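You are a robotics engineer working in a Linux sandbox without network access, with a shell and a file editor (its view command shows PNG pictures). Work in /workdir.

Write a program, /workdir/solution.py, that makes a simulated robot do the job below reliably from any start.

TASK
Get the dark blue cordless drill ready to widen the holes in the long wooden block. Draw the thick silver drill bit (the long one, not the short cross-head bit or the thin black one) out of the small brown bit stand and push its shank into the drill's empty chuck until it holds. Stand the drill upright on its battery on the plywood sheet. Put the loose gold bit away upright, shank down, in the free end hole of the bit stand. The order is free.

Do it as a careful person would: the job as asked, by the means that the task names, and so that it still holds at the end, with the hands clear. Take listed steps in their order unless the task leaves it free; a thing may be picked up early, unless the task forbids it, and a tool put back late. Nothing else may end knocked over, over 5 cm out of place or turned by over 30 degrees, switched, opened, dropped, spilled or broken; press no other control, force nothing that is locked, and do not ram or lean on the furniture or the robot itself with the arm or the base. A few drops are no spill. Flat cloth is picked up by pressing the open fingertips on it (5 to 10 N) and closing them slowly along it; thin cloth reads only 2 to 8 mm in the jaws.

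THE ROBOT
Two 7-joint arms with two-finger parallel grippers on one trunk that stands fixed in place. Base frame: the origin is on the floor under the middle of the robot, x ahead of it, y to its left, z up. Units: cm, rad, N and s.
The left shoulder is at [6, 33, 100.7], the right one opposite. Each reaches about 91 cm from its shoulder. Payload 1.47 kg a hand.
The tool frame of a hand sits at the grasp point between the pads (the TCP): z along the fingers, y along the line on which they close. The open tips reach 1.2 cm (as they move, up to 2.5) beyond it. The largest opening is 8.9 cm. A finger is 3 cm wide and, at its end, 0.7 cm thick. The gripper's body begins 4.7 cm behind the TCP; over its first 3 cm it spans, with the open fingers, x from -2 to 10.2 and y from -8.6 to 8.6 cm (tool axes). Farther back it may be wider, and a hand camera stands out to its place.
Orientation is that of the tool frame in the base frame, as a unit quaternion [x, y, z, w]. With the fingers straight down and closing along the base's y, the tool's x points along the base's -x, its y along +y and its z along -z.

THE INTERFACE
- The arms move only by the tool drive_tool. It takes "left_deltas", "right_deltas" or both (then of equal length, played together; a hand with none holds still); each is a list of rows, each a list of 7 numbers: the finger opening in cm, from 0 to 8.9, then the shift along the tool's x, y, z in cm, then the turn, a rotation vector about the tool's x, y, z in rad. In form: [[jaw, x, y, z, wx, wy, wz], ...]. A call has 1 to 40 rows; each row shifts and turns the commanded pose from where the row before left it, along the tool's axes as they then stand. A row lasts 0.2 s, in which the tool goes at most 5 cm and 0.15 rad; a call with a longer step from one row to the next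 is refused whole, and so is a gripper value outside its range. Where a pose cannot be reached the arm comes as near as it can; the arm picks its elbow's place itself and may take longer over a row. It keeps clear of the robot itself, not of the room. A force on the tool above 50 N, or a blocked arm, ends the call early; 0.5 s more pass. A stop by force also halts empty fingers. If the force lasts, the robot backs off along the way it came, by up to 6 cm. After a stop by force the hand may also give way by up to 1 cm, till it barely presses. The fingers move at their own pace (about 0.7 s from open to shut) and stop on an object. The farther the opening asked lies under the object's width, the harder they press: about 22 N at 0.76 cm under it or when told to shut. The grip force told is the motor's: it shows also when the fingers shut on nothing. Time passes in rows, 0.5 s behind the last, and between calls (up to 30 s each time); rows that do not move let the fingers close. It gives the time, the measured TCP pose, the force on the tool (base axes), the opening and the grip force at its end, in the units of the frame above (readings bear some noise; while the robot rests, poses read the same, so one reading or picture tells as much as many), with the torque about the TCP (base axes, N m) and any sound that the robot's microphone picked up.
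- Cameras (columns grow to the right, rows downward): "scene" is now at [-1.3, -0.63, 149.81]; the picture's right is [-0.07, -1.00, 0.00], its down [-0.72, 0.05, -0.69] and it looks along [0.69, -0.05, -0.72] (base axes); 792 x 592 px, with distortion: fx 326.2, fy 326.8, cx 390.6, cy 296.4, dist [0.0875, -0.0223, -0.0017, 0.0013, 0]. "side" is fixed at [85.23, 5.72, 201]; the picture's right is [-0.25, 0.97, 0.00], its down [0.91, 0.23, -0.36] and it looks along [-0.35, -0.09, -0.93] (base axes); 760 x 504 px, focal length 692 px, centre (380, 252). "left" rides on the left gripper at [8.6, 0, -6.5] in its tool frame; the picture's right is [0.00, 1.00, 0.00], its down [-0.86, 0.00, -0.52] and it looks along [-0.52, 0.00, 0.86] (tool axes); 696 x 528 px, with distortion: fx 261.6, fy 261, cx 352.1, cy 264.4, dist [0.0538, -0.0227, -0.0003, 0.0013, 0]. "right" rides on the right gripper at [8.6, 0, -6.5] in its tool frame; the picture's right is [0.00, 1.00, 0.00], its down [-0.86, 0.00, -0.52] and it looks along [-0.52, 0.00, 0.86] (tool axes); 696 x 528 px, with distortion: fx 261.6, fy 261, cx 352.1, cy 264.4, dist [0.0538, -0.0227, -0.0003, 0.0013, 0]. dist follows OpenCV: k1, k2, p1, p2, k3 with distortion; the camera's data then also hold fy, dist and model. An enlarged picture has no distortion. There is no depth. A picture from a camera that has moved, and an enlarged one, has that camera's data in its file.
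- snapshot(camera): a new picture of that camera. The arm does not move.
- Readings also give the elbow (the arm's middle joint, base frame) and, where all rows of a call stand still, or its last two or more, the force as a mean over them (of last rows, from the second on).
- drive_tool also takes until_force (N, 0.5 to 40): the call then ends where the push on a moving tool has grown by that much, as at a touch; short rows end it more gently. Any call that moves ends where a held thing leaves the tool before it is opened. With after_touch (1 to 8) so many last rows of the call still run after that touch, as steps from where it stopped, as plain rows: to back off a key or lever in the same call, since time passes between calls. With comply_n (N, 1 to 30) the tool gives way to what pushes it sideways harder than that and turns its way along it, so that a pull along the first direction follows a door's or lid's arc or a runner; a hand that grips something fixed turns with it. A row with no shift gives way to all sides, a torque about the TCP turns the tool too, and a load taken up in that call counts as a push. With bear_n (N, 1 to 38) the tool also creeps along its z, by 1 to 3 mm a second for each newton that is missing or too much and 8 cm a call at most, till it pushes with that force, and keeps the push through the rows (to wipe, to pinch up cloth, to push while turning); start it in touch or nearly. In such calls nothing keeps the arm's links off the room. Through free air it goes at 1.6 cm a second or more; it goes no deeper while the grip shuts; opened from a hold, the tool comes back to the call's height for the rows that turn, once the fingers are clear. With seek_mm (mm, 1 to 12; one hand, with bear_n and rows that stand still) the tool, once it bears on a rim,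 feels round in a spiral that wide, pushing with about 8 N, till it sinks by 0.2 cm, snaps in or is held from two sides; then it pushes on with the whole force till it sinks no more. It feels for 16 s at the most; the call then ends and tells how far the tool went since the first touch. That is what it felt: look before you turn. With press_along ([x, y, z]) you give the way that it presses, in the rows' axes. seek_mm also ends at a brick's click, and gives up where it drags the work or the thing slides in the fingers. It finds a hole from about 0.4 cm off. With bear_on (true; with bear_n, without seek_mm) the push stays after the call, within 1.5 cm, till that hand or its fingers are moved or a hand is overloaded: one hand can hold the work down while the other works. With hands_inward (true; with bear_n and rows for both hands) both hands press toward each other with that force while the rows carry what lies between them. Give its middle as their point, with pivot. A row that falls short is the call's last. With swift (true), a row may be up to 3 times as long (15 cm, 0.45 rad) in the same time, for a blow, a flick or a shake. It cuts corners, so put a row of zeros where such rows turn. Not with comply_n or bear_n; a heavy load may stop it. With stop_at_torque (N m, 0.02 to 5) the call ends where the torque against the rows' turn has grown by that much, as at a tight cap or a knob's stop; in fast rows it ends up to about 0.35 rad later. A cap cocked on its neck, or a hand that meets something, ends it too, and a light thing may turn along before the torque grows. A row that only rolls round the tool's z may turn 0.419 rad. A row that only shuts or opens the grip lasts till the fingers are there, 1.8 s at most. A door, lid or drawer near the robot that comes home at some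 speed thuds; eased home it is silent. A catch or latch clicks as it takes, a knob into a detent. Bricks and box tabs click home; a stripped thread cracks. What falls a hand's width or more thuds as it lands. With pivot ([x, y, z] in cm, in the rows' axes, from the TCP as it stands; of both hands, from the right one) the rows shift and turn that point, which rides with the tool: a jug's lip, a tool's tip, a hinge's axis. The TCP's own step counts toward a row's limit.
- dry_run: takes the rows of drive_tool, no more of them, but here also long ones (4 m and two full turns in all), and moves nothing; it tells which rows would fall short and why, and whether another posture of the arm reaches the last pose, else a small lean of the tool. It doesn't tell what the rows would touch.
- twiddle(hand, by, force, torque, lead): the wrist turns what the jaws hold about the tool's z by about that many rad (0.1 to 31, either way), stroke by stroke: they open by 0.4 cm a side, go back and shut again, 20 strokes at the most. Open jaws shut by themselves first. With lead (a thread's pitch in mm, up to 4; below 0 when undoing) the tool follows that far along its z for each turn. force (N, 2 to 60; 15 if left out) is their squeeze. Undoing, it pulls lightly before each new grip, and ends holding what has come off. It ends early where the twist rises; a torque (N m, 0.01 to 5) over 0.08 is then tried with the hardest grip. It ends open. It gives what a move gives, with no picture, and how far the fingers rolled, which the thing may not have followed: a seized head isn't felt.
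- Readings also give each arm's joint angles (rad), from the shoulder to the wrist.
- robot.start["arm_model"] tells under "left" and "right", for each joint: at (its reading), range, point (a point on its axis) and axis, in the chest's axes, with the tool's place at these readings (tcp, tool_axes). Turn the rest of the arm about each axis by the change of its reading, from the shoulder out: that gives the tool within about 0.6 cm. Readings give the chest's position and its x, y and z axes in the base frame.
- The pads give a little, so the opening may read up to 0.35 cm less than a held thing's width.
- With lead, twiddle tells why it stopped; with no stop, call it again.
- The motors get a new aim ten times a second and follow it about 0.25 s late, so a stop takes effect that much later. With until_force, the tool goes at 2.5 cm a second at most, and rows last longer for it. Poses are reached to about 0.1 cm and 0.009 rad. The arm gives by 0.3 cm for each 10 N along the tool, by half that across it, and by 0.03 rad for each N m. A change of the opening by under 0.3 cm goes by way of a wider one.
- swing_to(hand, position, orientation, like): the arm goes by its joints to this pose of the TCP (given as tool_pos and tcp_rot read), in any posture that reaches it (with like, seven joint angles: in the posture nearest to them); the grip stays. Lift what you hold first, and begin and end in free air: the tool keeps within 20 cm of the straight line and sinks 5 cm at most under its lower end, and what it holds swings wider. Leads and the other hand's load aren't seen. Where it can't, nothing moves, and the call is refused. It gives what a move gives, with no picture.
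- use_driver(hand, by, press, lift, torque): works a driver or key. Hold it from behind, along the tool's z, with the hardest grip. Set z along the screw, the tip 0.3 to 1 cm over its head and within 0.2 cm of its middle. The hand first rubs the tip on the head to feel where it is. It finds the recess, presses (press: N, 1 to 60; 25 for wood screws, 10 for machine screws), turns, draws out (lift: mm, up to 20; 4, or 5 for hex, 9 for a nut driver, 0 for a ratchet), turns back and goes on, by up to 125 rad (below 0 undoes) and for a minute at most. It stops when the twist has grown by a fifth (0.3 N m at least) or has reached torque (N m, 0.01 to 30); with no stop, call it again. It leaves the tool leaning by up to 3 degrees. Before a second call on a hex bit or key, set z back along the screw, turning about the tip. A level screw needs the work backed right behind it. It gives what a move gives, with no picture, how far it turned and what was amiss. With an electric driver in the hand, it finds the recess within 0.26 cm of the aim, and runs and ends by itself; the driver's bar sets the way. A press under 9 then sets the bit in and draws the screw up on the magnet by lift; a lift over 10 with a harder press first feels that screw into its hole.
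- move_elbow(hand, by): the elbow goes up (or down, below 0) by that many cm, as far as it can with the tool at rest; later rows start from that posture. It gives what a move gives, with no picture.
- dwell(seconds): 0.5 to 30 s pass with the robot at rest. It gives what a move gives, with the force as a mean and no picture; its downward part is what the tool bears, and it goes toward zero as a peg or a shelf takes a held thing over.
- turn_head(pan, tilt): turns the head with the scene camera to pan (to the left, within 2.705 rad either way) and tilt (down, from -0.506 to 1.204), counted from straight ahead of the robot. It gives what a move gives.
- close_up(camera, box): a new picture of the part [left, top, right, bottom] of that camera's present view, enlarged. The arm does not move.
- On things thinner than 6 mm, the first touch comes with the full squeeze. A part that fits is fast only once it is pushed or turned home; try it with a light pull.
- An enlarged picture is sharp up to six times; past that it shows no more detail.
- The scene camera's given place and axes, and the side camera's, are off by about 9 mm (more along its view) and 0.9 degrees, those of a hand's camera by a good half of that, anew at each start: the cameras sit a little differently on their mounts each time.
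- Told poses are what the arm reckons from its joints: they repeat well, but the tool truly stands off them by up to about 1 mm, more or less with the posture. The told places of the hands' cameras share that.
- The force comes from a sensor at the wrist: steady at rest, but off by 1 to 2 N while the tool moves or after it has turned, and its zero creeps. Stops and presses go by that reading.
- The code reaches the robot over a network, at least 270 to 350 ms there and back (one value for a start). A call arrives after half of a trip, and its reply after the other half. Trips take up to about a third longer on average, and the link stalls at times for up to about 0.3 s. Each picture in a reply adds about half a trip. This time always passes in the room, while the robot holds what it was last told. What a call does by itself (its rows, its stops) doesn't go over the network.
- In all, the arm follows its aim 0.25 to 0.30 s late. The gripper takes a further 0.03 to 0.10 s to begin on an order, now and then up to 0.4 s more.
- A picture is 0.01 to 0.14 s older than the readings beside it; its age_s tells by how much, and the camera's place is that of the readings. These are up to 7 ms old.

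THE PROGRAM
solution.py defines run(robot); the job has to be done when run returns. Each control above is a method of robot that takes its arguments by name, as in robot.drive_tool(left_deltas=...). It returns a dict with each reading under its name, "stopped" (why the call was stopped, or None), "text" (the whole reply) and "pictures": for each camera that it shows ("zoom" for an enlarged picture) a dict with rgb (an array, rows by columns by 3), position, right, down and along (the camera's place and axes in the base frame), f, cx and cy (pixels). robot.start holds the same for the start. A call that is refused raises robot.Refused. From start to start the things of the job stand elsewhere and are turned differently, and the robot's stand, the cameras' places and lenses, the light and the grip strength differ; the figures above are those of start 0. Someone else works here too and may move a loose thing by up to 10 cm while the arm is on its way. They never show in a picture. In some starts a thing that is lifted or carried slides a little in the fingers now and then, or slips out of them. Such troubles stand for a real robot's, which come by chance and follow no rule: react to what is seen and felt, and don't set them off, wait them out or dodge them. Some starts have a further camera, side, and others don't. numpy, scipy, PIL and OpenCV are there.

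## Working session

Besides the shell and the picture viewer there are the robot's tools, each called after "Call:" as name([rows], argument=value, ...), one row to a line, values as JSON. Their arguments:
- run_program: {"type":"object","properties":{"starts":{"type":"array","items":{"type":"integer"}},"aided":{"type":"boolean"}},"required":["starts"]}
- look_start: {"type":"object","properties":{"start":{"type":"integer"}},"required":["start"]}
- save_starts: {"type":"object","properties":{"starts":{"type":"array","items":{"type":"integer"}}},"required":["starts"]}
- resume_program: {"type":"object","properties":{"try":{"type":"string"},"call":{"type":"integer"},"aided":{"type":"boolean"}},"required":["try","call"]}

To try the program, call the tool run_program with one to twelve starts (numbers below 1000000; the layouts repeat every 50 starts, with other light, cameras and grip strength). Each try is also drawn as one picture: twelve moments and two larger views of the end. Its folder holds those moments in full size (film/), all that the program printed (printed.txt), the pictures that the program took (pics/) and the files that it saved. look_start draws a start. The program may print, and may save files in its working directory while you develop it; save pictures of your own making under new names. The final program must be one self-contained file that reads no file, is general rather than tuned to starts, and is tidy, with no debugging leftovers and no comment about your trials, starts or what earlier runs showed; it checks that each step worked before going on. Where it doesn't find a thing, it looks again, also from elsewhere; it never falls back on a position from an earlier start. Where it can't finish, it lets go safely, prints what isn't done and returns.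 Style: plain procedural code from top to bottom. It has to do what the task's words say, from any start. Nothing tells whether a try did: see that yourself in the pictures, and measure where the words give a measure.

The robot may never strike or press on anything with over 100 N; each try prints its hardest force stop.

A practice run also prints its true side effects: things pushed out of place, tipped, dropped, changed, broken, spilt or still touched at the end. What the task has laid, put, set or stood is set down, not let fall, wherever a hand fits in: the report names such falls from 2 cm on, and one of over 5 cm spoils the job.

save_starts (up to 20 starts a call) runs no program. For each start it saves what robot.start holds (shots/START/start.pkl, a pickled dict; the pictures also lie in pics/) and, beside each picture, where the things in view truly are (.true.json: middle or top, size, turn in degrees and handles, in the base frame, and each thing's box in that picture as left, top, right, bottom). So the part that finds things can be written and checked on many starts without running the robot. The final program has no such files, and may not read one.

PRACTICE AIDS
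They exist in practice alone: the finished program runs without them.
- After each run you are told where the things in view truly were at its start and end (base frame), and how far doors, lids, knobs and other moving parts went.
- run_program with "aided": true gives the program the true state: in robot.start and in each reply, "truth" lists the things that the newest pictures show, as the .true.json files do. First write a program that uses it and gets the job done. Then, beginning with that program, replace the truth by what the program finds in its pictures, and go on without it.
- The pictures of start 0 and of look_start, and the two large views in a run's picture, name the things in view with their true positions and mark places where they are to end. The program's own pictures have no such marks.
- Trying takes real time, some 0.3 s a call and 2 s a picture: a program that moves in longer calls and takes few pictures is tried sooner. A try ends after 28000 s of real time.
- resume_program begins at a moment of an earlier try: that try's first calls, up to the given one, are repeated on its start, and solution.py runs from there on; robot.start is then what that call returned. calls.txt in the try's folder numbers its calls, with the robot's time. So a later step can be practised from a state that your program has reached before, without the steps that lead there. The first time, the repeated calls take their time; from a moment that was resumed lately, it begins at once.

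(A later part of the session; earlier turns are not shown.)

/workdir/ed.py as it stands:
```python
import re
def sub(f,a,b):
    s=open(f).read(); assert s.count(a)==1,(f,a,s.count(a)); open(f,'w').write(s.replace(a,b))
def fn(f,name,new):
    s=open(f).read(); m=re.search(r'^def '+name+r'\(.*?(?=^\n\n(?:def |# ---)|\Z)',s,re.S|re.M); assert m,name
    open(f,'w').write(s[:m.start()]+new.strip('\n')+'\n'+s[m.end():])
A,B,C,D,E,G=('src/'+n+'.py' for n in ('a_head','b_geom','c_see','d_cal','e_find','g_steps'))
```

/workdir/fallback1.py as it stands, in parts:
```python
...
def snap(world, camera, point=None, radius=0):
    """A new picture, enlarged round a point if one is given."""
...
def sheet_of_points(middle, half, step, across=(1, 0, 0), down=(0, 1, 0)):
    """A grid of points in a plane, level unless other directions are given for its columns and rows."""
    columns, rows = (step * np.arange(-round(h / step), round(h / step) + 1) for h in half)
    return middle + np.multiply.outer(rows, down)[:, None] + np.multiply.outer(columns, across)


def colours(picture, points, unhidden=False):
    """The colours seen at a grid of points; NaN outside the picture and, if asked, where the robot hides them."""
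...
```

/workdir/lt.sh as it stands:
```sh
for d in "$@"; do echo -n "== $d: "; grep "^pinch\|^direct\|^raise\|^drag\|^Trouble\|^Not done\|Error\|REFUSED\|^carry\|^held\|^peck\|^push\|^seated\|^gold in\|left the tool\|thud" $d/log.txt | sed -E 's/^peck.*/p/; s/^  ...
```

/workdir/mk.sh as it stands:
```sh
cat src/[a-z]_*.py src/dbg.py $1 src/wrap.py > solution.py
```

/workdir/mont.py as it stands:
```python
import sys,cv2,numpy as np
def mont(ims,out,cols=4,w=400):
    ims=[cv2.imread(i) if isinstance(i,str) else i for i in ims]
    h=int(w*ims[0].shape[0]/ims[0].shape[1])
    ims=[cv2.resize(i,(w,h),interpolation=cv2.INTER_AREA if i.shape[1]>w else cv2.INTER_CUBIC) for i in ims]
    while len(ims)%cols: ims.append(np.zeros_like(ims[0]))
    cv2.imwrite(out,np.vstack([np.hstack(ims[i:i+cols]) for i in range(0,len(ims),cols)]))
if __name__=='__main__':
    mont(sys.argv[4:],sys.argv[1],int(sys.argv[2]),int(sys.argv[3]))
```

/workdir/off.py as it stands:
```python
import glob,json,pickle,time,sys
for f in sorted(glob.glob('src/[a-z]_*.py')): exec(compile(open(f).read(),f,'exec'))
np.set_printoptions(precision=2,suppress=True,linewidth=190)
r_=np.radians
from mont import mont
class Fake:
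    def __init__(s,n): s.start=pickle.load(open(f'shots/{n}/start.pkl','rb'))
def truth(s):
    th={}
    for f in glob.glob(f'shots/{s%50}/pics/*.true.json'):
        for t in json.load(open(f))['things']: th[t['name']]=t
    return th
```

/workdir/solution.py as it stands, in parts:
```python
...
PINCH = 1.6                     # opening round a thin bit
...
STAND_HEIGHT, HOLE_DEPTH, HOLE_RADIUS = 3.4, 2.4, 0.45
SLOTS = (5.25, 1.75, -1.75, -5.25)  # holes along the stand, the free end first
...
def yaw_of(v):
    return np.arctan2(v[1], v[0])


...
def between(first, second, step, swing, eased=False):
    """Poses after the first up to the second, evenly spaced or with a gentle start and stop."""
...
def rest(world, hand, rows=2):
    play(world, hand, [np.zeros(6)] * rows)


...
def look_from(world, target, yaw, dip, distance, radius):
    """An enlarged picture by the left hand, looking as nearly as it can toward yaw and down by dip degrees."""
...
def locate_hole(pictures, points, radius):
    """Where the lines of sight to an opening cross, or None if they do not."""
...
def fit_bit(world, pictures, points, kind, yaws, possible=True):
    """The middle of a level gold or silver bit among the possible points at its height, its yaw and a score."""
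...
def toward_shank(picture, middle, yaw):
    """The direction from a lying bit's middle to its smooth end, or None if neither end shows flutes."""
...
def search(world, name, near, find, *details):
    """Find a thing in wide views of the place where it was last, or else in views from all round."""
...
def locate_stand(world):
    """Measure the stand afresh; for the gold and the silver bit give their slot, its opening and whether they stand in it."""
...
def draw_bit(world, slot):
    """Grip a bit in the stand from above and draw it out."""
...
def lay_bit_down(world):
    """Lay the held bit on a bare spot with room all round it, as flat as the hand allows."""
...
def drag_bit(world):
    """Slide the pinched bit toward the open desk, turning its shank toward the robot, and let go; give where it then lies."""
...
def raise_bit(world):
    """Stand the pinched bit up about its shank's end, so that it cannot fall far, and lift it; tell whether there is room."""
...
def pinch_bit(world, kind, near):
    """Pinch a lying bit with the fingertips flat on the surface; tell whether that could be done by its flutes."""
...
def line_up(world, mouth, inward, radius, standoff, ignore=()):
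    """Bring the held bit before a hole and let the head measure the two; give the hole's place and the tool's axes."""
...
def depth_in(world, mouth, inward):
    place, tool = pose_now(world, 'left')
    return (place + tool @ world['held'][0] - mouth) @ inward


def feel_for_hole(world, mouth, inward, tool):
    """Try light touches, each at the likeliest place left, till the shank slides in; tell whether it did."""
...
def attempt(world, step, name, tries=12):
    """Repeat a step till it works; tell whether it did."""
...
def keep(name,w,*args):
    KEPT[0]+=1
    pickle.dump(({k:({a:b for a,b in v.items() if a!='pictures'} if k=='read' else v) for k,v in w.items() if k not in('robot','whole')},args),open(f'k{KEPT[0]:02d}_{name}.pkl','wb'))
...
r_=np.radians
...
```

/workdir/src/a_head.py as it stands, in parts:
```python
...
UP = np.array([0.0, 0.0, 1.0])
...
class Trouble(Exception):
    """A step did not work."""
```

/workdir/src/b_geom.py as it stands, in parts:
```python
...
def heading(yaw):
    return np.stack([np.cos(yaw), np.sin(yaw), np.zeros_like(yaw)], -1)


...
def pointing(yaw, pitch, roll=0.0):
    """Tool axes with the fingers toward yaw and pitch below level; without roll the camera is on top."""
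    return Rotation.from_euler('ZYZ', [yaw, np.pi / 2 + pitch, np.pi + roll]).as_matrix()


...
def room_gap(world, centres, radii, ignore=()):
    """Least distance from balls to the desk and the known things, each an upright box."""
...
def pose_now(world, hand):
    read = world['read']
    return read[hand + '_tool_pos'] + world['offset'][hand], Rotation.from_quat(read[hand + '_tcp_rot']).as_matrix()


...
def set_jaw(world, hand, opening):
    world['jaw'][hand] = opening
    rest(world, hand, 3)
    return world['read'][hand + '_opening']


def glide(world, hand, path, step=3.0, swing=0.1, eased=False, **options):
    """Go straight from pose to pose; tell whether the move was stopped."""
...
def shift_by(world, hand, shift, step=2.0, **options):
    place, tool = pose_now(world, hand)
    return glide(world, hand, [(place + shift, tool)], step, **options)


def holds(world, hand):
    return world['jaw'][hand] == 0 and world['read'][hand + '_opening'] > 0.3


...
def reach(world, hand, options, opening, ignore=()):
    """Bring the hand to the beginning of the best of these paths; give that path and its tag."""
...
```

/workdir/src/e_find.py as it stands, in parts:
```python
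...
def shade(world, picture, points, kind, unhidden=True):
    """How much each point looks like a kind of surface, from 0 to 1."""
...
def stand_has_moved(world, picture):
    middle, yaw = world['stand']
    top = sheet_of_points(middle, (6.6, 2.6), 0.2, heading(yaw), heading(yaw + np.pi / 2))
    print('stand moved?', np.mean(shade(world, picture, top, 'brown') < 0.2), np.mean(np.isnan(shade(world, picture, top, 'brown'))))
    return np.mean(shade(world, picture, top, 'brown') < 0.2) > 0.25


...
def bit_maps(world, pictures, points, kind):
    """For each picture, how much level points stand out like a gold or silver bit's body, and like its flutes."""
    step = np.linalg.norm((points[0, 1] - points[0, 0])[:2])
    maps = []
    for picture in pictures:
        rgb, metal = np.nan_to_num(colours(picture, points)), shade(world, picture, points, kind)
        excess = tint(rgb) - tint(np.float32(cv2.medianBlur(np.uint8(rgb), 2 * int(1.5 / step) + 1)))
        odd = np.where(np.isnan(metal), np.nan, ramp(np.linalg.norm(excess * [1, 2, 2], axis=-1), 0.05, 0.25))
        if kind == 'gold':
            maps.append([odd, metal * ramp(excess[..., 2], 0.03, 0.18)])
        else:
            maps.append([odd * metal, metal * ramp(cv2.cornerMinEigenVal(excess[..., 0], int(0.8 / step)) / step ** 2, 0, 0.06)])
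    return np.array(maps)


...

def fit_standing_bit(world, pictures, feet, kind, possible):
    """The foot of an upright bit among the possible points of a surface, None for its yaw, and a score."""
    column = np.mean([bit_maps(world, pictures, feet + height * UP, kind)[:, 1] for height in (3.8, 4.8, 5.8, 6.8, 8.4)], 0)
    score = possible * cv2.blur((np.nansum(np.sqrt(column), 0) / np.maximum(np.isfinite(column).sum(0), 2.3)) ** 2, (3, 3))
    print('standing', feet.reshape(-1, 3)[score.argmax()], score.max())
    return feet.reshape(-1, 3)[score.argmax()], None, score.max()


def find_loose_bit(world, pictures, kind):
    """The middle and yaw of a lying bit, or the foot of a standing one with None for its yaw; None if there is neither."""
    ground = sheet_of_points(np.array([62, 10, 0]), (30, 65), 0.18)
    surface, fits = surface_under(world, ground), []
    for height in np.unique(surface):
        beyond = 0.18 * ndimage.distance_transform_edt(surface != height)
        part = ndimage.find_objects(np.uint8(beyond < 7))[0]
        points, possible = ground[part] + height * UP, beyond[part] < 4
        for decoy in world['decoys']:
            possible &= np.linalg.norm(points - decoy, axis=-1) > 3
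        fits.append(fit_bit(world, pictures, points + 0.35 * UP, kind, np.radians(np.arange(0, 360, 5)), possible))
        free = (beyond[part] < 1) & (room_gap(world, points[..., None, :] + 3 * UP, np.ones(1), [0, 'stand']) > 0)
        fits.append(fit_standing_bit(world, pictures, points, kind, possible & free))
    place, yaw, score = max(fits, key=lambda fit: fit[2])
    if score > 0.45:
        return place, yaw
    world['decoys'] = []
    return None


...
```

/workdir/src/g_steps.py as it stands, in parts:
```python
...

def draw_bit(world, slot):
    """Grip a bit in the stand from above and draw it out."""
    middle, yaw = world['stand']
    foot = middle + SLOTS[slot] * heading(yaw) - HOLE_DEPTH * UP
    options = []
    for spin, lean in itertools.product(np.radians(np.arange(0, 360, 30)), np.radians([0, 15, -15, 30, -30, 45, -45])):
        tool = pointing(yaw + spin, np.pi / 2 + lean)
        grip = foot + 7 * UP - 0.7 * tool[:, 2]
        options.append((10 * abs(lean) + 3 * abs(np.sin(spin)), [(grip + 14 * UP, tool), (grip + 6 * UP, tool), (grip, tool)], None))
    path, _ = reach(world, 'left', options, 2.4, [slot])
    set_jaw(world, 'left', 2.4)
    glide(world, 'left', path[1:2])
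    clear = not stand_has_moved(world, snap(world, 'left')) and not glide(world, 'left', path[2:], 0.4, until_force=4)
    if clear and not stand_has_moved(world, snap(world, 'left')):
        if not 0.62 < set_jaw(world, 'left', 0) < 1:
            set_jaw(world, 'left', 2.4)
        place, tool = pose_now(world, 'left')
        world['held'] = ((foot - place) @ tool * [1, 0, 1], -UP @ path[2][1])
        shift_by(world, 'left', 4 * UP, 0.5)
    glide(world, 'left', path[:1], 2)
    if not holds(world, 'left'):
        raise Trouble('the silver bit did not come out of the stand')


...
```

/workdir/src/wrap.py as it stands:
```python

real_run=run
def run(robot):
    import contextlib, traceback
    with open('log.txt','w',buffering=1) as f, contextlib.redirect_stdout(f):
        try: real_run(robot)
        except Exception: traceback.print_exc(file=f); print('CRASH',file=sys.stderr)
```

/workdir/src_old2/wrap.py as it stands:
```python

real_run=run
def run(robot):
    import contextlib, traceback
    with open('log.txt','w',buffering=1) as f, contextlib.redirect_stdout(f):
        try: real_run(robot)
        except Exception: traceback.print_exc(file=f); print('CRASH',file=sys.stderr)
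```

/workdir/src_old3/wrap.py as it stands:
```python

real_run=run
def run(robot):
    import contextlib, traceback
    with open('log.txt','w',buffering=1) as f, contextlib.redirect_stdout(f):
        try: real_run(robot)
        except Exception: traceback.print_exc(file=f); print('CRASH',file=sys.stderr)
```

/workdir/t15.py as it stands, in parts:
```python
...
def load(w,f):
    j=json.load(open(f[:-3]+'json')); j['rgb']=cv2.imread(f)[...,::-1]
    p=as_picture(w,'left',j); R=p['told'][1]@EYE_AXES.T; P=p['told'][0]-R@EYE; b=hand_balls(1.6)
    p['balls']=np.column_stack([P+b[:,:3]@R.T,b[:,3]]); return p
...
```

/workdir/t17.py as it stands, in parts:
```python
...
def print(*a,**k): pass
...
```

View /workdir/start0/pics/000_side.png

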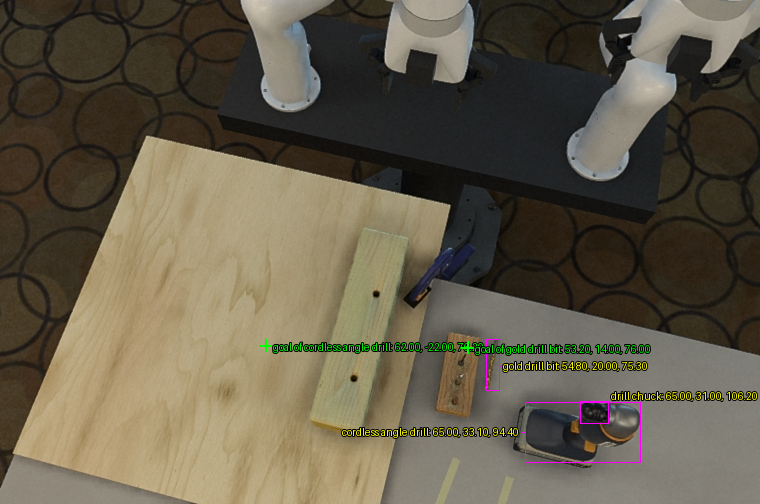

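```bash
cd /workdir && cp -r src src_old4 && cat > e12.py <<'EOF'
exec(open('ed.py').read())
fn(E,'fit_standing_bit','''
def fit_standing_bit(world, pictures, feet, possible):
    """The foot of an upright gold bit among the possible points of a surface, None for its yaw, and a score."""
    column = np.mean([bit_maps(world, pictures, feet + height * UP, 'gold')[:, 1] for height in (3.8, 4.8, 5.8, 6.8, 8.4)], 0)
    score = 1.4 * possible * cv2.blur((np.nansum(np.sqrt(column), 0) / np.maximum(np.isfinite(column).sum(0), 2.3)) ** 2, (3, 3))
    print('standing', feet.reshape(-1, 3)[score.argmax()], score.max())
    return feet.reshape(-1, 3)[score.argmax()], None, score.max()
''')
sub(E,'''        free = (beyond[part] < 1) & (room_gap(world, points[..., None, :] + 3 * UP, np.ones(1), [0, 'stand']) > 0)
        fits.append(fit_standing_bit(world, pictures, points, kind, possible & free))
''','''        if kind == 'gold':
            free = (beyond[part] < 1) & (room_gap(world, points[..., None, :] + 3 * UP, np.ones(1), [0, 'stand']) > 0)
            fits.append(fit_standing_bit(world, pictures, points, possible & free))
''')
fn(G,'draw_bit','''
def lift_bit(world, foot, height, best_pitch, slot):
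    """Grip an upright bit at a height over its foot and lift it, unless the stand moves meanwhile."""
    options = []
    for spin, pitch in itertools.product(np.radians(np.arange(0, 360, 30)), np.radians(np.arange(15, 136, 15))):
        tool = pointing(world['stand'][1] + spin, pitch)
        grip = foot + height * UP - 0.7 * tool[:, 2]
        options.append((10 * abs(pitch - best_pitch) + 3 * abs(np.sin(spin)), [(grip + rise * UP, tool) for rise in (14, 7, 0)], None))
    path, _ = reach(world, 'left', options, 2.4, [slot])
    print('lift', foot, path[0][1][:, 2])
    set_jaw(world, 'left', 2.4)
    glide(world, 'left', path[1:2])
    clear = not stand_has_moved(world, snap(world, 'left')) and not glide(world, 'left', path[2:], 0.4, until_force=4)
    if clear and not stand_has_moved(world, snap(world, 'left')):
        if not 0.45 < set_jaw(world, 'left', 0) < 1:
            set_jaw(world, 'left', 2.4)
        place, tool = pose_now(world, 'left')
        world['held'] = ((foot - place) @ tool * [1, 0, 1], -UP @ path[2][1])
        shift_by(world, 'left', 4 * UP, 0.5)
    glide(world, 'left', path[:1], 2)
    if not holds(world, 'left'):
        raise Trouble('the upright bit did not come up with the fingers')
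''')
EOF
grep -h "set_jaw<draw_bit\|set_jaw<pinch_bit" runs/03[346]*/log.txt | sed -E 's/.*(set_jaw<[a-z_]+).* op ([0-9.]+) .*/\1 \2/' | sort | uniq -c | awk '$3<1.3'; grep -h "stand moved" runs/03[346]*/log.txt | awk '{printf "%.2f/%.2f ", $3, $4}'; grep -h "SEEN" runs/036_start2/log.txt
```

```text
      4 set_jaw<draw_bit 0.79
     15 set_jaw<draw_bit 0.8
      6 set_jaw<draw_bit 0.81
      1 set_jaw<draw_bit 0.82
     10 set_jaw<pinch_bit 0.0
      2 set_jaw<pinch_bit 0.55
     13 set_jaw<pinch_bit 0.56
      4 set_jaw<pinch_bit 0.57
      7 set_jaw<pinch_bit 0.58
      1 set_jaw<pinch_bit 0.59
      4 set_jaw<pinch_bit 0.6
      5 set_jaw<pinch_bit 0.61
      3 set_jaw<pinch_bit 0.63
      1 set_jaw<pinch_bit 0.64
      3 set_jaw<pinch_bit 0.67
0.07/0.05 0.10/0.30 0.09/0.00 0.09/0.22 0.12/0.52 0.25/0.00 0.13/0.17 0.16/0.48 0.10/0.00 0.09/0.01 0.11/0.27 0.09/0.00 0.11/0.16 0.13/0.46 0.14/0.00 0.11/0.01 0.13/0.28 0.09/0.03 0.12/0.30 0.08/0.03 0.11/0.30 0.10/0.00 0.08/0.02 0.11/0.28 0.11/0.00 0.08/0.05 0.11/0.31 0.09/0.00 0.10/0.03 0.12/0.29 0.10/0.00 0.14/0.18 0.16/0.48 0.12/0.00 0.10/0.00 0.12/0.26 0.09/0.03 0.12/0.29 0.00/1.00 0.08/0.17 0.06/0.35 0.00/1.00 0.09/0.02 0.13/0.29 0.10/0.00 0.07/0.00 0.11/0.29 0.12/0.00 0.07/0.04 0.12/0.30 0.10/0.00 0.12/0.17 0.13/0.49 0.13/0.00 0.09/0.02 0.13/0.29 0.08/0.00 0.09/0.23 0.12/0.50 0.09/0.00 0.10/0.01 0.13/0.28 0.11/0.00 0.10/0.02 0.14/0.30 0.09/0.22 0.07/0.03 0.10/0.30 0.10/0.00 0.12/0.16 0.13/0.48 0.13/0.00 0.10/0.03 0.14/0.30 0.05/0.49    SEEN drill chuck [65.0, 26.1, 106.2]
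   SEEN cordless angle drill [65.0, 28.1, 94.4] [11.9, 7.0, 27.4] -90.0 [80.6, 108.1]
   SEEN plywood sheet [54.0, 40.0] 90.0
   SEEN gold drill bit [54.7, 15.0, 75.3] [0.7, 0.7, 9.5] 90.0 [75.0, 75.7]
   SEEN first bit stand hole [0.9, 0.9] -7.0
   SEEN drill direction switch [65.5, 28.9, 96.2]
   SEEN thick silver drill bit [46.0, 22.6, 80.7] [0.8, 0.8, 9.5] -7.0 [76.0, 85.5]
   SEEN drill trigger [65.0, 27.6, 92.9]
   SEEN cross-head driver bit [42.5, 23.0, 79.5] [0.7, 0.7, 7.0] -7.0 [76.0, 83.0]
   SEEN thin black drill bit [49.4, 22.2, 80.7] [0.7, 0.7, 9.5] -7.0 [76.0, 85.5]
   SEEN bar clamp [42.4, 0.5, 68.1] [12.2, 2.8, 30.9] 152.0 [52.7, 83.6]
   SEEN bit stand [47.7, 22.4, 76.7] [6.0, 14.0, 3.4] 83.0 [75.0, 78.4]
   SEEN wooden block [55.7, -9.2, 80.6] [8.9, 35.5, 8.9] 90.0 [76.2, 85.1]
   SEEN two amp-hour battery pack [65.0, 27.8, 78.6] [13.0, 7.6, 7.2] -90.0 [75.0, 82.2]
   SEEN sleep key [77.8, 48.4, 77.2]
   SEEN mute key [77.7, 51.0, 77.2]
   SEEN masking tape strip [81.2, 20.8, 75.0] [16.1, 1.4, 0.0] 172.0 [75.0, 75.0]
   SEEN escape key [81.7, 47.7, 77.3]
   SEEN zoom key [83.0, 45.5, 77.1]
   SEEN quieter key [77.5, 53.6, 77.2]
   SEEN web key [85.8, 45.6, 76.9]
   SEEN sliding clamp jaw [39.7, 1.9, 67.6]
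   SEEN f-one key [81.5, 51.5, 77.3]
   SEEN f-two key [81.5, 53.4, 77.3]
   SEEN f-three key [81.4, 55.3, 77.3]
   SEEN accent key [84.4, 47.8, 77.2]
   SEEN f-four key [81.3, 57.2, 77.3]
   SEEN one key [84.4, 49.7, 77.2]
   SEEN clamp release button [38.7, 0.6, 66.3]
   SEEN clamp pump lever [34.4, 4.8, 63.6]
   SEEN f-five key [81.2, 60.1, 77.3]
   SEEN f-six key [81.1, 61.9, 77.3]
```

```bash
cd /workdir && grep -n "stand moved? 0\.\(1[7-9]\|[2-9]\)" runs/03*/log.txt
```

```text
runs/033_start11/log.txt:275:stand moved? 0.24599226091763404 0.004422332780541736
```

```bash
cd /workdir && sed -n 255,285p runs/033_start11/log.txt | cut -c1-200; cat > t18.py <<'EOF'
exec(open('off.py').read())
ims=[]
for d in ('033_start11','033_start13','034_start25'):
    f=sorted(glob.glob(f'runs/{d}/*held.pkl'))[-1]
    w,(pics,poses,mouth,inward)=pickle.load(open(f,'rb'))
    middle,yaw=w['stand']; top=sheet_of_points(middle,(6.6,2.6),0.04,heading(yaw),heading(yaw+np.pi/2))
    ims+= [pics[-1]['rgb'][...,::-1], np.uint8(np.vstack([np.nan_to_num(colours(pics[-1],top))[...,::-1],255*np.dstack([np.nan_to_num(shade(w,pics[-1],top,'brown'),nan=.5)]*3)]))]
mont(ims,'v/a.png',2,500)
EOF
python3 t18.py
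```

```text
   # 186 play<glide<line_up<stow_bit l t 395.7 [45.93, 27.95, 94.52] F [-1.0, -0.7, 5.4] op 0.56 26.9 q [-1.6  0.7  1.2  2.4  0.9  1.2 -2.4]  
   # 187 snapshot {'camera': 'left'}
   # 188 close_up {'camera': 'scene', 'box': [233, 268, 365, 367]}
   # 189 play<glide<line_up<stow_bit l t 398.0 [45.64, 29.34, 94.57] F [-0.6, -0.8, 5.2] op 0.56 27.1 q [-1.7  0.7  1.2  2.4  0.9  1.3 -2.4]  
   # 190 snapshot {'camera': 'left'}
   # 191 close_up {'camera': 'scene', 'box': [233, 268, 365, 367]}
held [-7.    0.    2.72] 175.0 0.9284771 [-0.71 -0.66 -0.24]
was [-7.3   0.    2.15] [-1.  0.  0.]
   # 192 travel<reach<line_up<stow_bit l t 401.8 [43.48, 27.27, 95.15] F [-0.7, -0.5, 4.9] op 0.56 27.0 q [-1.7  0.6  1.2  2.4  0.9  1.3 -2.4]  
   # 193 travel<reach<line_up<stow_bit l t 402.9 [45.75, 27.87, 94.54] F [-0.8, -0.8, 4.9] op 0.56 27.6 q [-1.7  0.6  1.2  2.4  1.   1.3 -2.4]  
line up 0 [ 0.17 -0.98 -0.09] -0.5772355623172505
   # 194 play<glide<line_up<stow_bit l t 403.9 [45.93, 27.77, 94.54] F [-1.0, -0.7, 4.9] op 0.56 26.8 q [-1.7  0.6  1.2  2.4  1.   1.2 -2.4]  
   # 195 snapshot {'camera': 'left'}
   # 196 close_up {'camera': 'scene', 'box': [233, 268, 365, 367]}
   # 197 play<glide<line_up<stow_bit l t 406.3 [45.61, 29.39, 94.49] F [-0.8, -0.9, 5.0] op 0.56 27.3 q [-1.7  0.6  1.2  2.4  0.9  1.3 -2.4]  
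   # 198 snapshot {'camera': 'left'}
   # 199 close_up {'camera': 'scene', 'box': [233, 268, 365, 367]}
held [-7.05  0.    2.69] 175.0 0.9087443 [-0.73 -0.66 -0.17]
was [-7.    0.    2.72] [-1.    0.    0.09]
hole 1.1638414 [46.13 27.66 78.29]
stand moved? 0.24599226091763404 0.004422332780541736
   # 200 play<glide<feel_for_hole<stow_bit l t 413.6 [45.61, 29.68, 86.46] F [-0.1, 0.2, -0.1] op 0.56 27.6 q [-1.5  0.8  1.   2.3  0.8  1.1 -2.5]  
   # 201 play<glide<feel_for_hole<stow_bit l t 419.4 [45.64, 29.48, 85.8] F [0.3, 0.0, 0.6] op 0.56 26.9 q [-1.5  0.8  1.   2.3  0.8  1.1 -2.5] in row 25 (left hand): TOUCH 
peck [0.32 0.04 0.2 ] 0.56
   # 202 play<glide<feel_for_hole<stow_bit l t 423.3 [45.61, 29.7, 85.81] F [0.1, -0.2, 0.0] op 0.56 26.3 q [-1.5  0.8  1.   2.3  0.8  1.1 -2.5] in row 15 (left hand): TOUCH 
peck [ 0.29  0.02 -0.08] 0.56
   # 203 play<glide<feel_for_hole<stow_bit l t 431.1 [45.68, 29.5, 84.37] F [0.1, 0.1, -0.2] op 0.56 27.3 q [-1.5  0.8  0.9  2.3  0.8  1.1 -2.5]  
peck [-1.13 -0.08  0.24] 0.56
   # 204 play<glide<shift_by<stow_bit l t 435.5 [45.67, 29.42, 83.43] F [0.0, -0.1, 0.4] op 0.56 27.2 q [-1.4  0.9  0.9  2.3  0.8  1.1 -2.6] in row 18 (left hand): TOUCH 
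seated True 2.082122375618866
   # 205 play<rest<set_jaw<stow_bit l t 437.4 [45.67, 29.42, 83.43] F [-0.2, -0.1, 0.0] op 1.6 0.2 q [-1.4  0.9  0.9  2.3  0.8  1.1 -2.6]  {'_mean force': [-0.08, -0.07, 0.06]}
```

View /workdir/v/a.png

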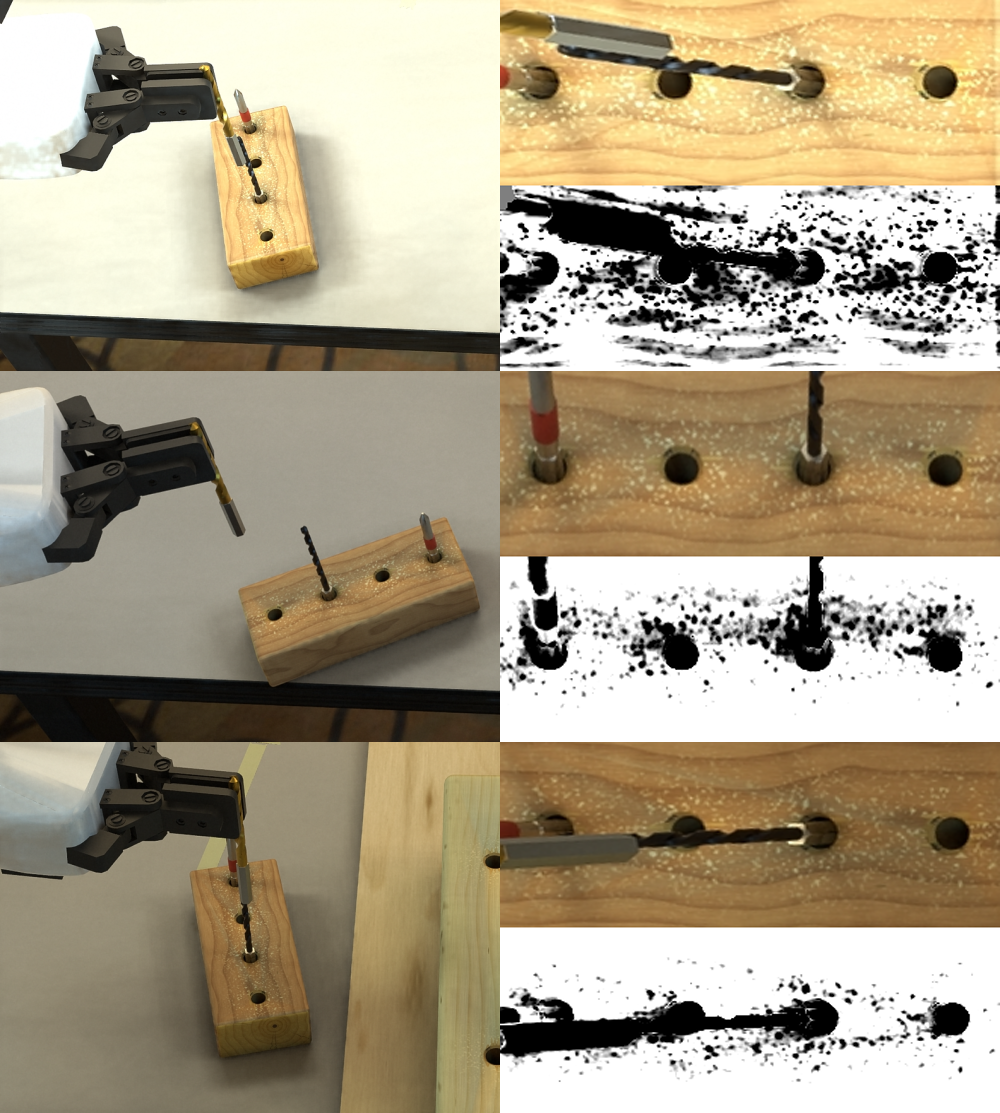

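```bash
cd /workdir && cat > t18.py <<'EOF'
exec(open('off.py').read())
import re,os
for d in sorted(glob.glob('runs/03[346]*')):
    fs=sorted(glob.glob(f'{d}/*held.pkl'))
    w,(pics,poses,mouth,inward)=pickle.load(open(fs[-1],'rb'))
    if inward[2]>-.5: continue
    middle,yaw=w['stand']; out=[]
    for sh in ((0,0),(0,1.5),(0,-1.5),(3,0),(-3,0)):
        top=sheet_of_points(middle+sh[0]*heading(yaw)+sh[1]*heading(yaw+np.pi/2),(6.6,2.6),0.2,heading(yaw),heading(yaw+np.pi/2))
        out.append(np.mean(shade(w,pics[-1],top,'desk')>0.5))
    print(d[5:],np.array(out),np.exp(w['grey']['scene'][0]).round(),np.exp(w['grey']['left'][0]).round())
EOF
python3 t18.py
```

```text
033_start10 [0.01 0.22 0.23 0.21 0.01] 137.0 154.0
033_start11 [0.03 0.24 0.2  0.02 0.15] 230.0 146.0
033_start13 [0.01 0.01 0.26 0.21 0.19] 151.0 163.0
033_start14 [0.01 0.2  0.22 0.16 0.01] 153.0 147.0
033_start16 [0.01 0.15 0.19 0.01 0.17] 151.0 141.0
033_start19 [0.01 0.17 0.13 0.21 0.01] 127.0 155.0
033_start22 [0.01 0.23 0.04 0.23 0.02] 168.0 179.0
033_start4 [0.02 0.15 0.25 0.2  0.02] 168.0 197.0
033_start6 [0.   0.15 0.23 0.19 0.  ] 182.0 162.0
033_start8 [0.01 0.   0.24 0.2  0.22] 154.0 144.0
034_start18 [0. 0. 0. 0. 0.] 179.0 164.0
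034_start21 [0. 0. 0. 0. 0.] 155.0 192.0
034_start23 [0.   0.23 0.02 0.21 0.01] 148.0 148.0
034_start25 [0.01 0.24 0.19 0.01 0.1 ] 138.0 132.0
034_start26 [0.02 0.1  0.23 0.22 0.02] 138.0 130.0
034_start27 [0.02 0.2  0.24 0.01 0.17] 154.0 168.0
034_start28 [0.01 0.01 0.24 0.19 0.22] 126.0 132.0
036_start15 [0.   0.03 0.22 0.03 0.2 ] 144.0 169.0
036_start17 [0.01 0.05 0.27 0.21 0.02] 120.0 170.0
036_start2 [0.   0.19 0.02 0.21 0.  ] 136.0 126.0
036_start26 [0.02 0.09 0.24 0.22 0.02] 138.0 131.0
036_start27 [0.02 0.2  0.23 0.01 0.16] 154.0 168.0
036_start33 [0.   0.07 0.   0.2  0.  ] 139.0 145.0
```

```bash
cd /workdir && cat >> e12.py <<'EOF'
fn(G,'lift_bit','''
def lift_bit(world, kind, foot, slot):
    """Grip an upright bit by its flutes and lift it: the silver one from above, the gold one more from the side."""
    height, best_pitch, thinnest = (7, np.pi / 2, 0.62) if kind == 'silver' else (6.3, np.pi / 6, 0.45)
    options = []
    for spin, pitch in itertools.product(np.radians(np.arange(0, 360, 30)), best_pitch + np.radians([0, 15, -15, 30, -30, 45, -45])):
        tool = pointing(world['stand'][1] + spin, pitch)
        grip = foot + height * UP - 0.7 * tool[:, 2]
        options.append((10 * abs(pitch - best_pitch) + 3 * abs(np.sin(spin)), [(grip + rise * UP, tool) for rise in (14, 6, 0)], None))
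    path, _ = reach(world, 'left', options, 2.4, [slot])
    print('lift', foot, path[0][1][:, 2])
    set_jaw(world, 'left', 2.4)
    glide(world, 'left', path[1:2])
    clear = not stand_has_moved(world, snap(world, 'left')) and not glide(world, 'left', path[2:], 0.4, until_force=4)
    if clear and not stand_has_moved(world, snap(world, 'left')):
        if not thinnest < set_jaw(world, 'left', 0) < 1:
            set_jaw(world, 'left', 2.4)
        place, tool = pose_now(world, 'left')
        world['held'] = ((foot - place) @ tool * [1, 0, 1], -UP @ path[2][1])
        shift_by(world, 'left', 4 * UP, 0.5)
    glide(world, 'left', path[:1], 2)
    if not holds(world, 'left'):
        raise Trouble(f'the {kind} bit did not come up with the fingers')
''')
sub(G,"draw_bit(world, stow_bit(world, 'silver', np.r_[(mouth + world['stand'][0])[:2] / 2, world['desk']]))",
"""slot = stow_bit(world, 'silver', np.r_[(mouth + world['stand'][0])[:2] / 2, world['desk']])
        middle, yaw = world['stand']
        lift_bit(world, 'silver', middle + SLOTS[slot] * heading(yaw) - HOLE_DEPTH * UP, slot)""")
fn(E,'stand_has_moved','''
def stand_has_moved(world, picture):
    """Whether the desk shows where the stand's top should be."""
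    middle, yaw = world['stand']
    top = sheet_of_points(middle, (6.6, 2.6), 0.2, heading(yaw), heading(yaw + np.pi / 2))
    print('stand moved?', np.mean(shade(world, picture, top, 'desk') > 0.5), np.mean(np.isnan(shade(world, picture, top, 'desk'))))
    return np.mean(shade(world, picture, top, 'desk') > 0.5) > 0.15
''')
sub(G,"""        slots[kind] = (slot, locate_hole(pictures, sheet_of_points(near, (1.2, 1.2), 0.015), HOLE_RADIUS), filled)
""","""        hole = locate_hole(pictures, sheet_of_points(near, (1.2, 1.2), 0.015), HOLE_RADIUS)
        slots[kind] = (slot, near if hole is None else hole, filled)
""")
sub(G,'''def pinch_bit(world, kind, near):
    """Pinch a lying bit with the fingertips flat on the surface; tell whether that could be done by its flutes."""
    middle, yaw = search(world, f'{kind} bit', near, find_lying_bit, kind)
    picture = look_from(world, middle, yaw_of(middle - [6, 33, 0]), 85, 25, 8)
    keep('lying', world, picture, middle, yaw)
    points, yaws = sheet_of_points(middle, (8, 8), 0.06), yaw + np.radians(np.arange(-6, 6.1, 1.5))
    middle, yaw, score = fit_bit(world, [picture], points, kind, yaws)
    way = toward_shank(picture, middle, yaw)
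    if score < 0.5 or way is None:
        world['decoys'].append(middle)
''','''def pinch_bit(world, kind, near, yaw):
    """Pinch a lying bit with the fingertips flat on the surface; tell whether that could be done by its flutes."""
    picture = look_from(world, near, yaw_of(near - [6, 33, 0]), 85, 25, 8)
    keep('lying', world, picture, near, yaw)
    points, yaws = sheet_of_points(near, (8, 8), 0.06), yaw + np.radians(np.r_[-6:7:1.5, 174:187:1.5])
    middle, yaw, score = fit_bit(world, [picture], points, kind, yaws)
    way = toward_shank(picture, middle, yaw)
    if score < 0.45 or way is None:
        world['decoys'] += [near, middle]
''')
fn(G,'pick_up_bit','''
def pick_up_bit(world, kind, near):
    """Take a loose bit up by its flutes; one that lies askew or too near other things is first slid into the open."""
    for _ in range(4):
        near, yaw = search(world, f'{kind} bit', near, find_loose_bit, kind)
        if yaw is None:
            lift_bit(world, kind, near, 0)
            break
        if pinch_bit(world, kind, near, yaw) and raise_bit(world):
            break
        near = drag_bit(world)
    if not holds(world, 'left'):
        raise Trouble(f'the {kind} bit did not come up with the fingers')
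''')
fn(G,'stow_bit','''
def seat_bit(world, hole):
    """Lower the held bit into a hole of the stand and let go of it on the bottom; tell whether that was done."""
    hole, tool, picture = line_up(world, hole, -UP, HOLE_RADIUS, 9)
    seated = not stand_has_moved(world, picture) and feel_for_hole(world, hole, -UP, tool)
    if seated:
        left_to_go = (HOLE_DEPTH + 0.6 - depth_in(world, hole, -UP)) * tool @ world['held'][1]
        seated = shift_by(world, 'left', left_to_go, 0.06, until_force=3) and depth_in(world, hole, -UP) > 1.3
        print('seated', seated, depth_in(world, hole, -UP))
    if seated or not holds(world, 'left'):
        set_jaw(world, 'left', PINCH)
        shift_by(world, 'left', -1.5 * tool[:, 2], 0.5)
    shift_by(world, 'left', 10 * UP, 1)
    return seated


def stow_bit(world, kind, near):
    """See to it that a bit stands shank down in its slot of the stand, picking it up if it is loose; give the slot."""
    slot, hole, filled = locate_stand(world)[kind]
    if filled and kind == 'silver':
        return slot
    if not holds(world, 'left'):
        pick_up_bit(world, kind, near)
    seated = seat_bit(world, hole)
    if holds(world, 'left') and (kind == 'silver' or world['failures'] % 2):
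        lay_bit_down(world)
    if not seated or not locate_stand(world)[kind][2]:
        raise Trouble(f'the {kind} bit is not in its hole')
    return slot
''')
EOF
python3 e12.py && sed -i 's/\^pinch\\|/^pinch\\|^lift\\|/' lt.sh && cat > x13.py <<'EOF'
_carry=carry_bit; DONE={True}
attempt.__defaults__=(5,)
def carry_bit(world,options,ignore):
    key=bool(ignore)
    if key not in DONE:
        DONE.add(key)
        rng=np.random.default_rng(int(abs(world['robot'].start['left_tool_pos'][0])*100)+key)
        global glide
        g=glide
        def half(world,hand,path,*a,**k):
            P=between(pose_now(world,hand),path[0],1.5,0.12); f=rng.uniform(0,1)
            g(world,hand,[P[int(f*len(P))]],*a,**k)
            set_jaw(world,'left',1.2); set_jaw(world,'left',0); rest(world,'left',5); snap(world,'scene'); rest(world,'left',1)
            print('Trouble DROP %.2f'%f,[(t['centre'],t['yaw'],t['tilt']) for t in world['read']['truth'] if ('silver' if key else 'gold') in t['name']])
            return True
        glide=half
        try: return _carry(world,options,ignore)
        finally: glide=g
    return _carry(world,options,ignore)
EOF
sh mk.sh x13.py && python3 -m pyflakes solution.py 2>/dev/null | head
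```

```text
(no output)
```

Call:
run_program(starts=[30,32,35,37], aided=true)

```text
start 30: the program ran to its end; ended at 539 s after 273 calls; force stops 0; side effects: none; picture: runs/039_start30/film.png
truly, at the start (base frame, cm): drill chuck middle [60.0, 21.0, 106.2], turned to -0.0 degrees (shut 0.0, open 360.0); cordless angle drill middle [60.0, 23.1, 94.4], turned -90.0 degrees; plywood sheet top [57.0, -32.0, 76.2], turned 90.0 degrees; gold drill bit middle [49.7, 10.0, 75.3], turned 90.0 degrees; first bit stand hole top [48.3, 26.7, 76.0], turned 104.0 degrees; wooden block middle [50.7, -14.2, 80.6], turned 90.0 degrees; bar clamp middle [37.4, -4.5, 68.1], turned 152.0 degrees; drill direction switch middle [60.5, 23.9, 96.2], slid to 0.5 (shut -0.5, open 0.5); drill trigger middle [60.0, 22.6, 92.9], slid to -0.0 (shut 0.0, open 0.7)
truly, at the end (base frame, cm): drill chuck middle [54.4, -29.6, 107.4], turned to -0.3 degrees (shut 0.0, open 360.0); cordless angle drill middle [55.7, -31.1, 95.6], turned 131.0 degrees; plywood sheet top [57.0, -32.0, 76.2], turned 90.0 degrees; gold drill bit middle [48.5, 26.6, 80.7], turned -156.0 degrees; first bit stand hole top [48.4, 26.7, 76.0], turned 104.0 degrees; thick silver drill bit middle [51.6, -26.3, 107.4], turned 41.0 degrees; drill direction switch middle [55.9, -32.1, 97.4], slid to 0.5 (shut -0.5, open 0.5); drill trigger middle [55.5, -30.8, 94.1], slid to -0.0 (shut 0.0, open 0.7)
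truly, parts that move: drill chuck turns from 0 (shut) to 360 (open) degrees: -0 at the start, -0.3 to -0 on the way, -0.3 at the end; drill direction switch slides from -5 (shut) to 5 (open) mm: 5 at the start, 5 to 5 on the way, 5 at the end; drill trigger slides from 0 (shut) to 7 (open) mm: -0 at the start, -0 to -0 on the way, -0 at the end; sleep key slides from 0 (shut) to 2 (open) mm: -0 at the start, -0 to -0 on the way, -0 at the end; louder key slides from 0 (shut) to 2 (open) mm: -0 at the start, -0 to -0 on the way, -0 at the end; escape key slides from 0 (shut) to 4 (open) mm: -0 at the start, -0 to -0 on the way, -0 at the end; f-one key slides from 0 (shut) to 4 (open) mm: -0 at the start, -0 to -0 on the way, -0 at the end; f-two key slides from 0 (shut) to 4 (open) mm: -0 at the start, -0 to -0 on the way, -0 at the end

start 32: the program ran to its end; ended at 915 s after 439 calls; force stops 0; side effects: bit on the floor; picture: runs/039_start32/film.png
truly, at the start (base frame, cm): drill chuck middle [60.0, 21.0, 106.2], turned to -0.0 degrees (shut 0.0, open 360.0); cordless angle drill middle [60.0, 23.1, 94.4], turned -90.0 degrees; plywood sheet top [57.0, -32.0, 76.2], turned 90.0 degrees; gold drill bit middle [49.7, 10.0, 75.3], turned 90.0 degrees; first bit stand hole top [49.8, 23.1, 76.0], turned 52.0 degrees; drill direction switch middle [60.5, 23.9, 96.2], slid to 0.5 (shut -0.5, open 0.5); drill trigger middle [60.0, 22.6, 92.9], slid to -0.0 (shut 0.0, open 0.7)
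truly, at the end (base frame, cm): drill chuck middle [52.9, -30.1, 107.4], turned to -0.6 degrees (shut 0.0, open 360.0); cordless angle drill middle [54.4, -31.4, 95.6], turned 140.0 degrees; plywood sheet top [57.0, -32.0, 76.2], turned 90.0 degrees; gold drill bit middle [23.8, 8.5, 3.5], turned -15.0 degrees; first bit stand hole top [49.8, 23.1, 76.0], turned 52.0 degrees; thick silver drill bit middle [49.6, -27.3, 107.4], turned 50.0 degrees; drill direction switch middle [54.7, -32.3, 97.4], slid to 0.5 (shut -0.5, open 0.5); drill trigger middle [54.1, -31.1, 94.1], slid to -0.0 (shut 0.0, open 0.7)
truly, parts that move: drill chuck turns from 0 (shut) to 360 (open) degrees: -0 at the start, -0.6 to -0 on the way, -0.6 at the end; drill direction switch slides from -5 (shut) to 5 (open) mm: 5 at the start, 5 to 5 on the way, 5 at the end; drill trigger slides from 0 (shut) to 7 (open) mm: -0 at the start, -0 to -0 on the way, -0 at the end; sleep key slides from 0 (shut) to 2 (open) mm: -0 at the start, -0 to -0 on the way, -0 at the end; mute key slides from 0 (shut) to 2 (open) mm: -0 at the start, -0 to -0 on the way, -0 at the end; quieter key slides from 0 (shut) to 2 (open) mm: -0 at the start, -0 to -0 on the way, -0 at the end; escape key slides from 0 (shut) to 4 (open) mm: -0 at the start, -0 to -0 on the way, -0 at the end; f-one key slides from 0 (shut) to 4 (open) mm: -0 at the start, -0 to -0 on the way, -0 at the end

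start 35: the program ran to its end; ended at 545 s after 256 calls; force stops 0; side effects: none; picture: runs/039_start35/film.png
truly, at the start (base frame, cm): drill chuck middle [65.0, 26.0, 106.2], turned to -0.0 degrees (shut 0.0, open 360.0); cordless angle drill middle [65.0, 28.1, 94.4], turned -90.0 degrees; plywood sheet top [62.0, -27.0, 76.2], turned 90.0 degrees; gold drill bit middle [54.8, 15.0, 75.3], turned 90.0 degrees; first bit stand hole top [54.7, 28.6, 76.0], turned 33.0 degrees; bar clamp middle [42.4, 0.5, 68.1], turned 152.0 degrees; wooden block middle [55.6, -9.2, 80.6], turned 90.0 degrees
truly, at the end (base frame, cm): drill chuck middle [53.2, -25.2, 107.4], turned to -1.0 degrees (shut 0.0, open 360.0); cordless angle drill middle [54.8, -26.5, 95.6], turned 141.0 degrees; plywood sheet top [62.0, -27.0, 76.2], turned 90.0 degrees; gold drill bit middle [54.7, 28.6, 80.7], turned 37.0 degrees; first bit stand hole top [54.7, 28.6, 76.0], turned 33.0 degrees; thick silver drill bit middle [49.8, -22.5, 107.4], turned 51.0 degrees; drill direction switch middle [55.1, -27.4, 97.4], slid to 0.5 (shut -0.5, open 0.5); drill trigger middle [54.4, -26.2, 94.1], slid to -0.0 (shut 0.0, open 0.7)
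truly, parts that move: drill chuck turns from 0 (shut) to 360 (open) degrees: -0 at the start, -1 to -0 on the way, -1 at the end; drill direction switch slides from -5 (shut) to 5 (open) mm: 5 at the start, 5 to 5 on the way, 5 at the end; drill trigger slides from 0 (shut) to 7 (open) mm: -0 at the start, -0 to -0 on the way, -0 at the end; sleep key slides from 0 (shut) to 2 (open) mm: -0 at the start, -0 to -0 on the way, -0 at the end; mute key slides from 0 (shut) to 2 (open) mm: -0 at the start, -0 to -0 on the way, -0 at the end; zoom key slides from 0 (shut) to 2 (open) mm: -0 at the start, -0 to -0 on the way, -0 at the end; escape key slides from 0 (shut) to 4 (open) mm: -0 at the start, -0 to -0 on the way, -0 at the end; sliding clamp jaw slides from 0 (shut) to 135 (open) mm: 41.7 at the start, 41.7 to 41.7 on the way, 41.7 at the end

start 37: the program ran to its end; ended at 689 s after 330 calls; force stops 0; side effects: none; picture: runs/039_start37/film.png
truly, at the start (base frame, cm): drill chuck middle [65.0, 26.0, 106.2], turned to -0.0 degrees (shut 0.0, open 360.0); cordless angle drill middle [65.0, 28.1, 94.4], turned -90.0 degrees; plywood sheet top [62.0, -27.0, 76.2], turned 90.0 degrees; gold drill bit middle [54.8, 15.0, 75.3], turned 90.0 degrees; first bit stand hole top [52.5, 7.9, 76.0], turned 177.0 degrees
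truly, at the end (base frame, cm): drill chuck middle [53.9, -25.2, 107.4], turned to -3.4 degrees (shut 0.0, open 360.0); cordless angle drill middle [55.4, -26.6, 95.6], turned 138.0 degrees; plywood sheet top [62.0, -27.0, 76.2], turned 90.0 degrees; gold drill bit middle [59.0, 8.9, 78.7], turned -89.0 degrees; first bit stand hole top [52.5, 7.9, 76.0], turned 177.0 degrees; thick silver drill bit middle [50.7, -22.3, 107.4], turned -132.0 degrees; drill direction switch middle [55.7, -27.5, 97.4], slid to 0.5 (shut -0.5, open 0.5); drill trigger middle [55.1, -26.3, 94.1], slid to -0.0 (shut 0.0, open 0.7)
truly, parts that move: drill chuck turns from 0 (shut) to 360 (open) degrees: -0 at the start, -3.4 to -0 on the way, -3.4 at the end; drill direction switch slides from -5 (shut) to 5 (open) mm: 5 at the start, 5 to 5 on the way, 5 at the end; drill trigger slides from 0 (shut) to 7 (open) mm: -0 at the start, -0 to -0 on the way, -0 at the end; sleep key slides from 0 (shut) to 2 (open) mm: -0 at the start, -0 to -0 on the way, -0 at the end; mute key slides from 0 (shut) to 2 (open) mm: -0 at the start, -0 to -0 on the way, -0 at the end; zoom key slides from 0 (shut) to 2 (open) mm: -0 at the start, -0 to -0 on the way, -0 at the end; escape key slides from 0 (shut) to 4 (open) mm: -0 at the start, -0 to -0 on the way, -0 at the end; sliding clamp jaw slides from 0 (shut) to 135 (open) mm: 41.7 at the start, 41.7 to 41.7 on the way, 41.7 at the end
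```

```bash
cd /workdir; sh lt.sh runs/039*; grep -h "stand moved" runs/039*/log.txt | awk '{printf "%.2f/%.2f ", $3, $4}'
```

```text
== runs/039_start30: carry 95 [ 57. -31. 105.95];lift [50.21 19.97 75.75] [ 0. -0. -1.];direct True;held [0.16 0. 7.13] 100.00 0.61;direct True;held [0.16 0. 7.38] 91.00 0.87;direct True;held [0.17 0. 7.37] 91.00 0.83;p;push 14 2.56 True;pinch True 3.29;raise (4, -140);direct True;202 play<rest<set_jaw<half thud;Trouble DROP 0.11 [([45.4, 12.5, 79.7], -50.0, 0)];Trouble in putting the gold bit away: the left arm was stopped on its way;lift [45.62 12.52 74.75] [-0.22 0.84 -0.5 ];direct True;held bit hidden;p;seated True 2.43;gold in 1.0;
== runs/039_start32: carry 95 [ 57. -31. 106.24];lift [45.2 17.75 76.04] [ 0. 0. -1.];direct True;held [-0.04 0. 7.5 ] 92.00 0.90;p;push 14 2.17 True;pinch True 2.5;raise (0, -150);direct True;215 play<rest<set_jaw<half thud;216 play<rest<set_jaw<half thud;Trouble DROP 0.47 [([23.3, 9.1, 3.7], -13.0, 141)];Trouble in putting the gold bit away: the left arm was stopped on its way;Trouble in putting the gold bit away: the gold bit is not in sight;Trouble in putting the gold bit away: the gold bit is not in sight;Trouble in putting the gold bit away: the gold bit is not in sight;Trouble in putting the gold bit away: the gold bit is not in sight;Not done: putting the gold bit away;
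== runs/039_start35: carry 95 [ 57. -26. 106.28];lift [48.74 24.65 76.08] [ 0. 0. -1.];direct True;held [-0.1 0. 7.81] 91.00 0.95;p;push 14 2.56 True;pinch True 2.5;raise (7, -120);direct True;185 play<rest<set_jaw<half thud;Trouble DROP 0.79 [([54.4, 25.5, 83.1], -10.0, 0)];Trouble in putting the gold bit away: the left arm was stopped on its way;lift [54.26 25.3 78.48] [-0.39 -0.77 -0.5 ];direct True;held [-5.66 0. 3.83] 150.00 0.97;p;seated True 2.29;gold in 1.0;
== runs/039_start37: carry 95 [ 57. -26. 106.22];lift [59.35 7.77 76.02] [ 0. -0. -1.];direct True;held [-0.02 0. 7.78] 90.00 0.93;p;p;push 14 2.68 True;pinch True 3.29;raise (4, -110);direct True;182 play<rest<set_jaw<half thud;Trouble DROP 0.79 [([59.0, 8.9, 78.7], -89.0, 90)];Trouble in putting the gold bit away: the left arm was stopped on its way;lift [62. 9.82 75.02] [ 0.39 -0.77 -0.5 ];Trouble in putting the gold bit away: the gold bit did not come up with the fingers;lift [61.82 9.82 75.02] [ 0.39 -0.77 -0.5 ];Trouble in putting the gold bit away: the gold bit did not come up with the fingers;lift [61.82 9.82 75.02] [ 0.39 -0.77 -0.5 ];Trouble in putting the gold bit away: the gold bit did not come up with the fingers;lift [62. 9.82 75.02] [ 0.39 -0.77 -0.5 ];Trouble in putting the gold bit away: the gold bit did not come up with the fingers;Not done: putting the gold bit away;
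0.05/0.23 0.05/0.49 0.00/0.14 0.01/0.00 0.02/0.00 0.01/0.03 0.00/0.30 0.03/0.01 0.00/0.28 0.00/0.69 0.00/0.51 0.01/0.00 0.03/0.21 0.04/0.51 0.00/0.68 0.02/0.45 0.00/0.68 0.02/0.45 0.00/0.69 0.02/0.45 0.00/0.67 0.02/0.43 
```

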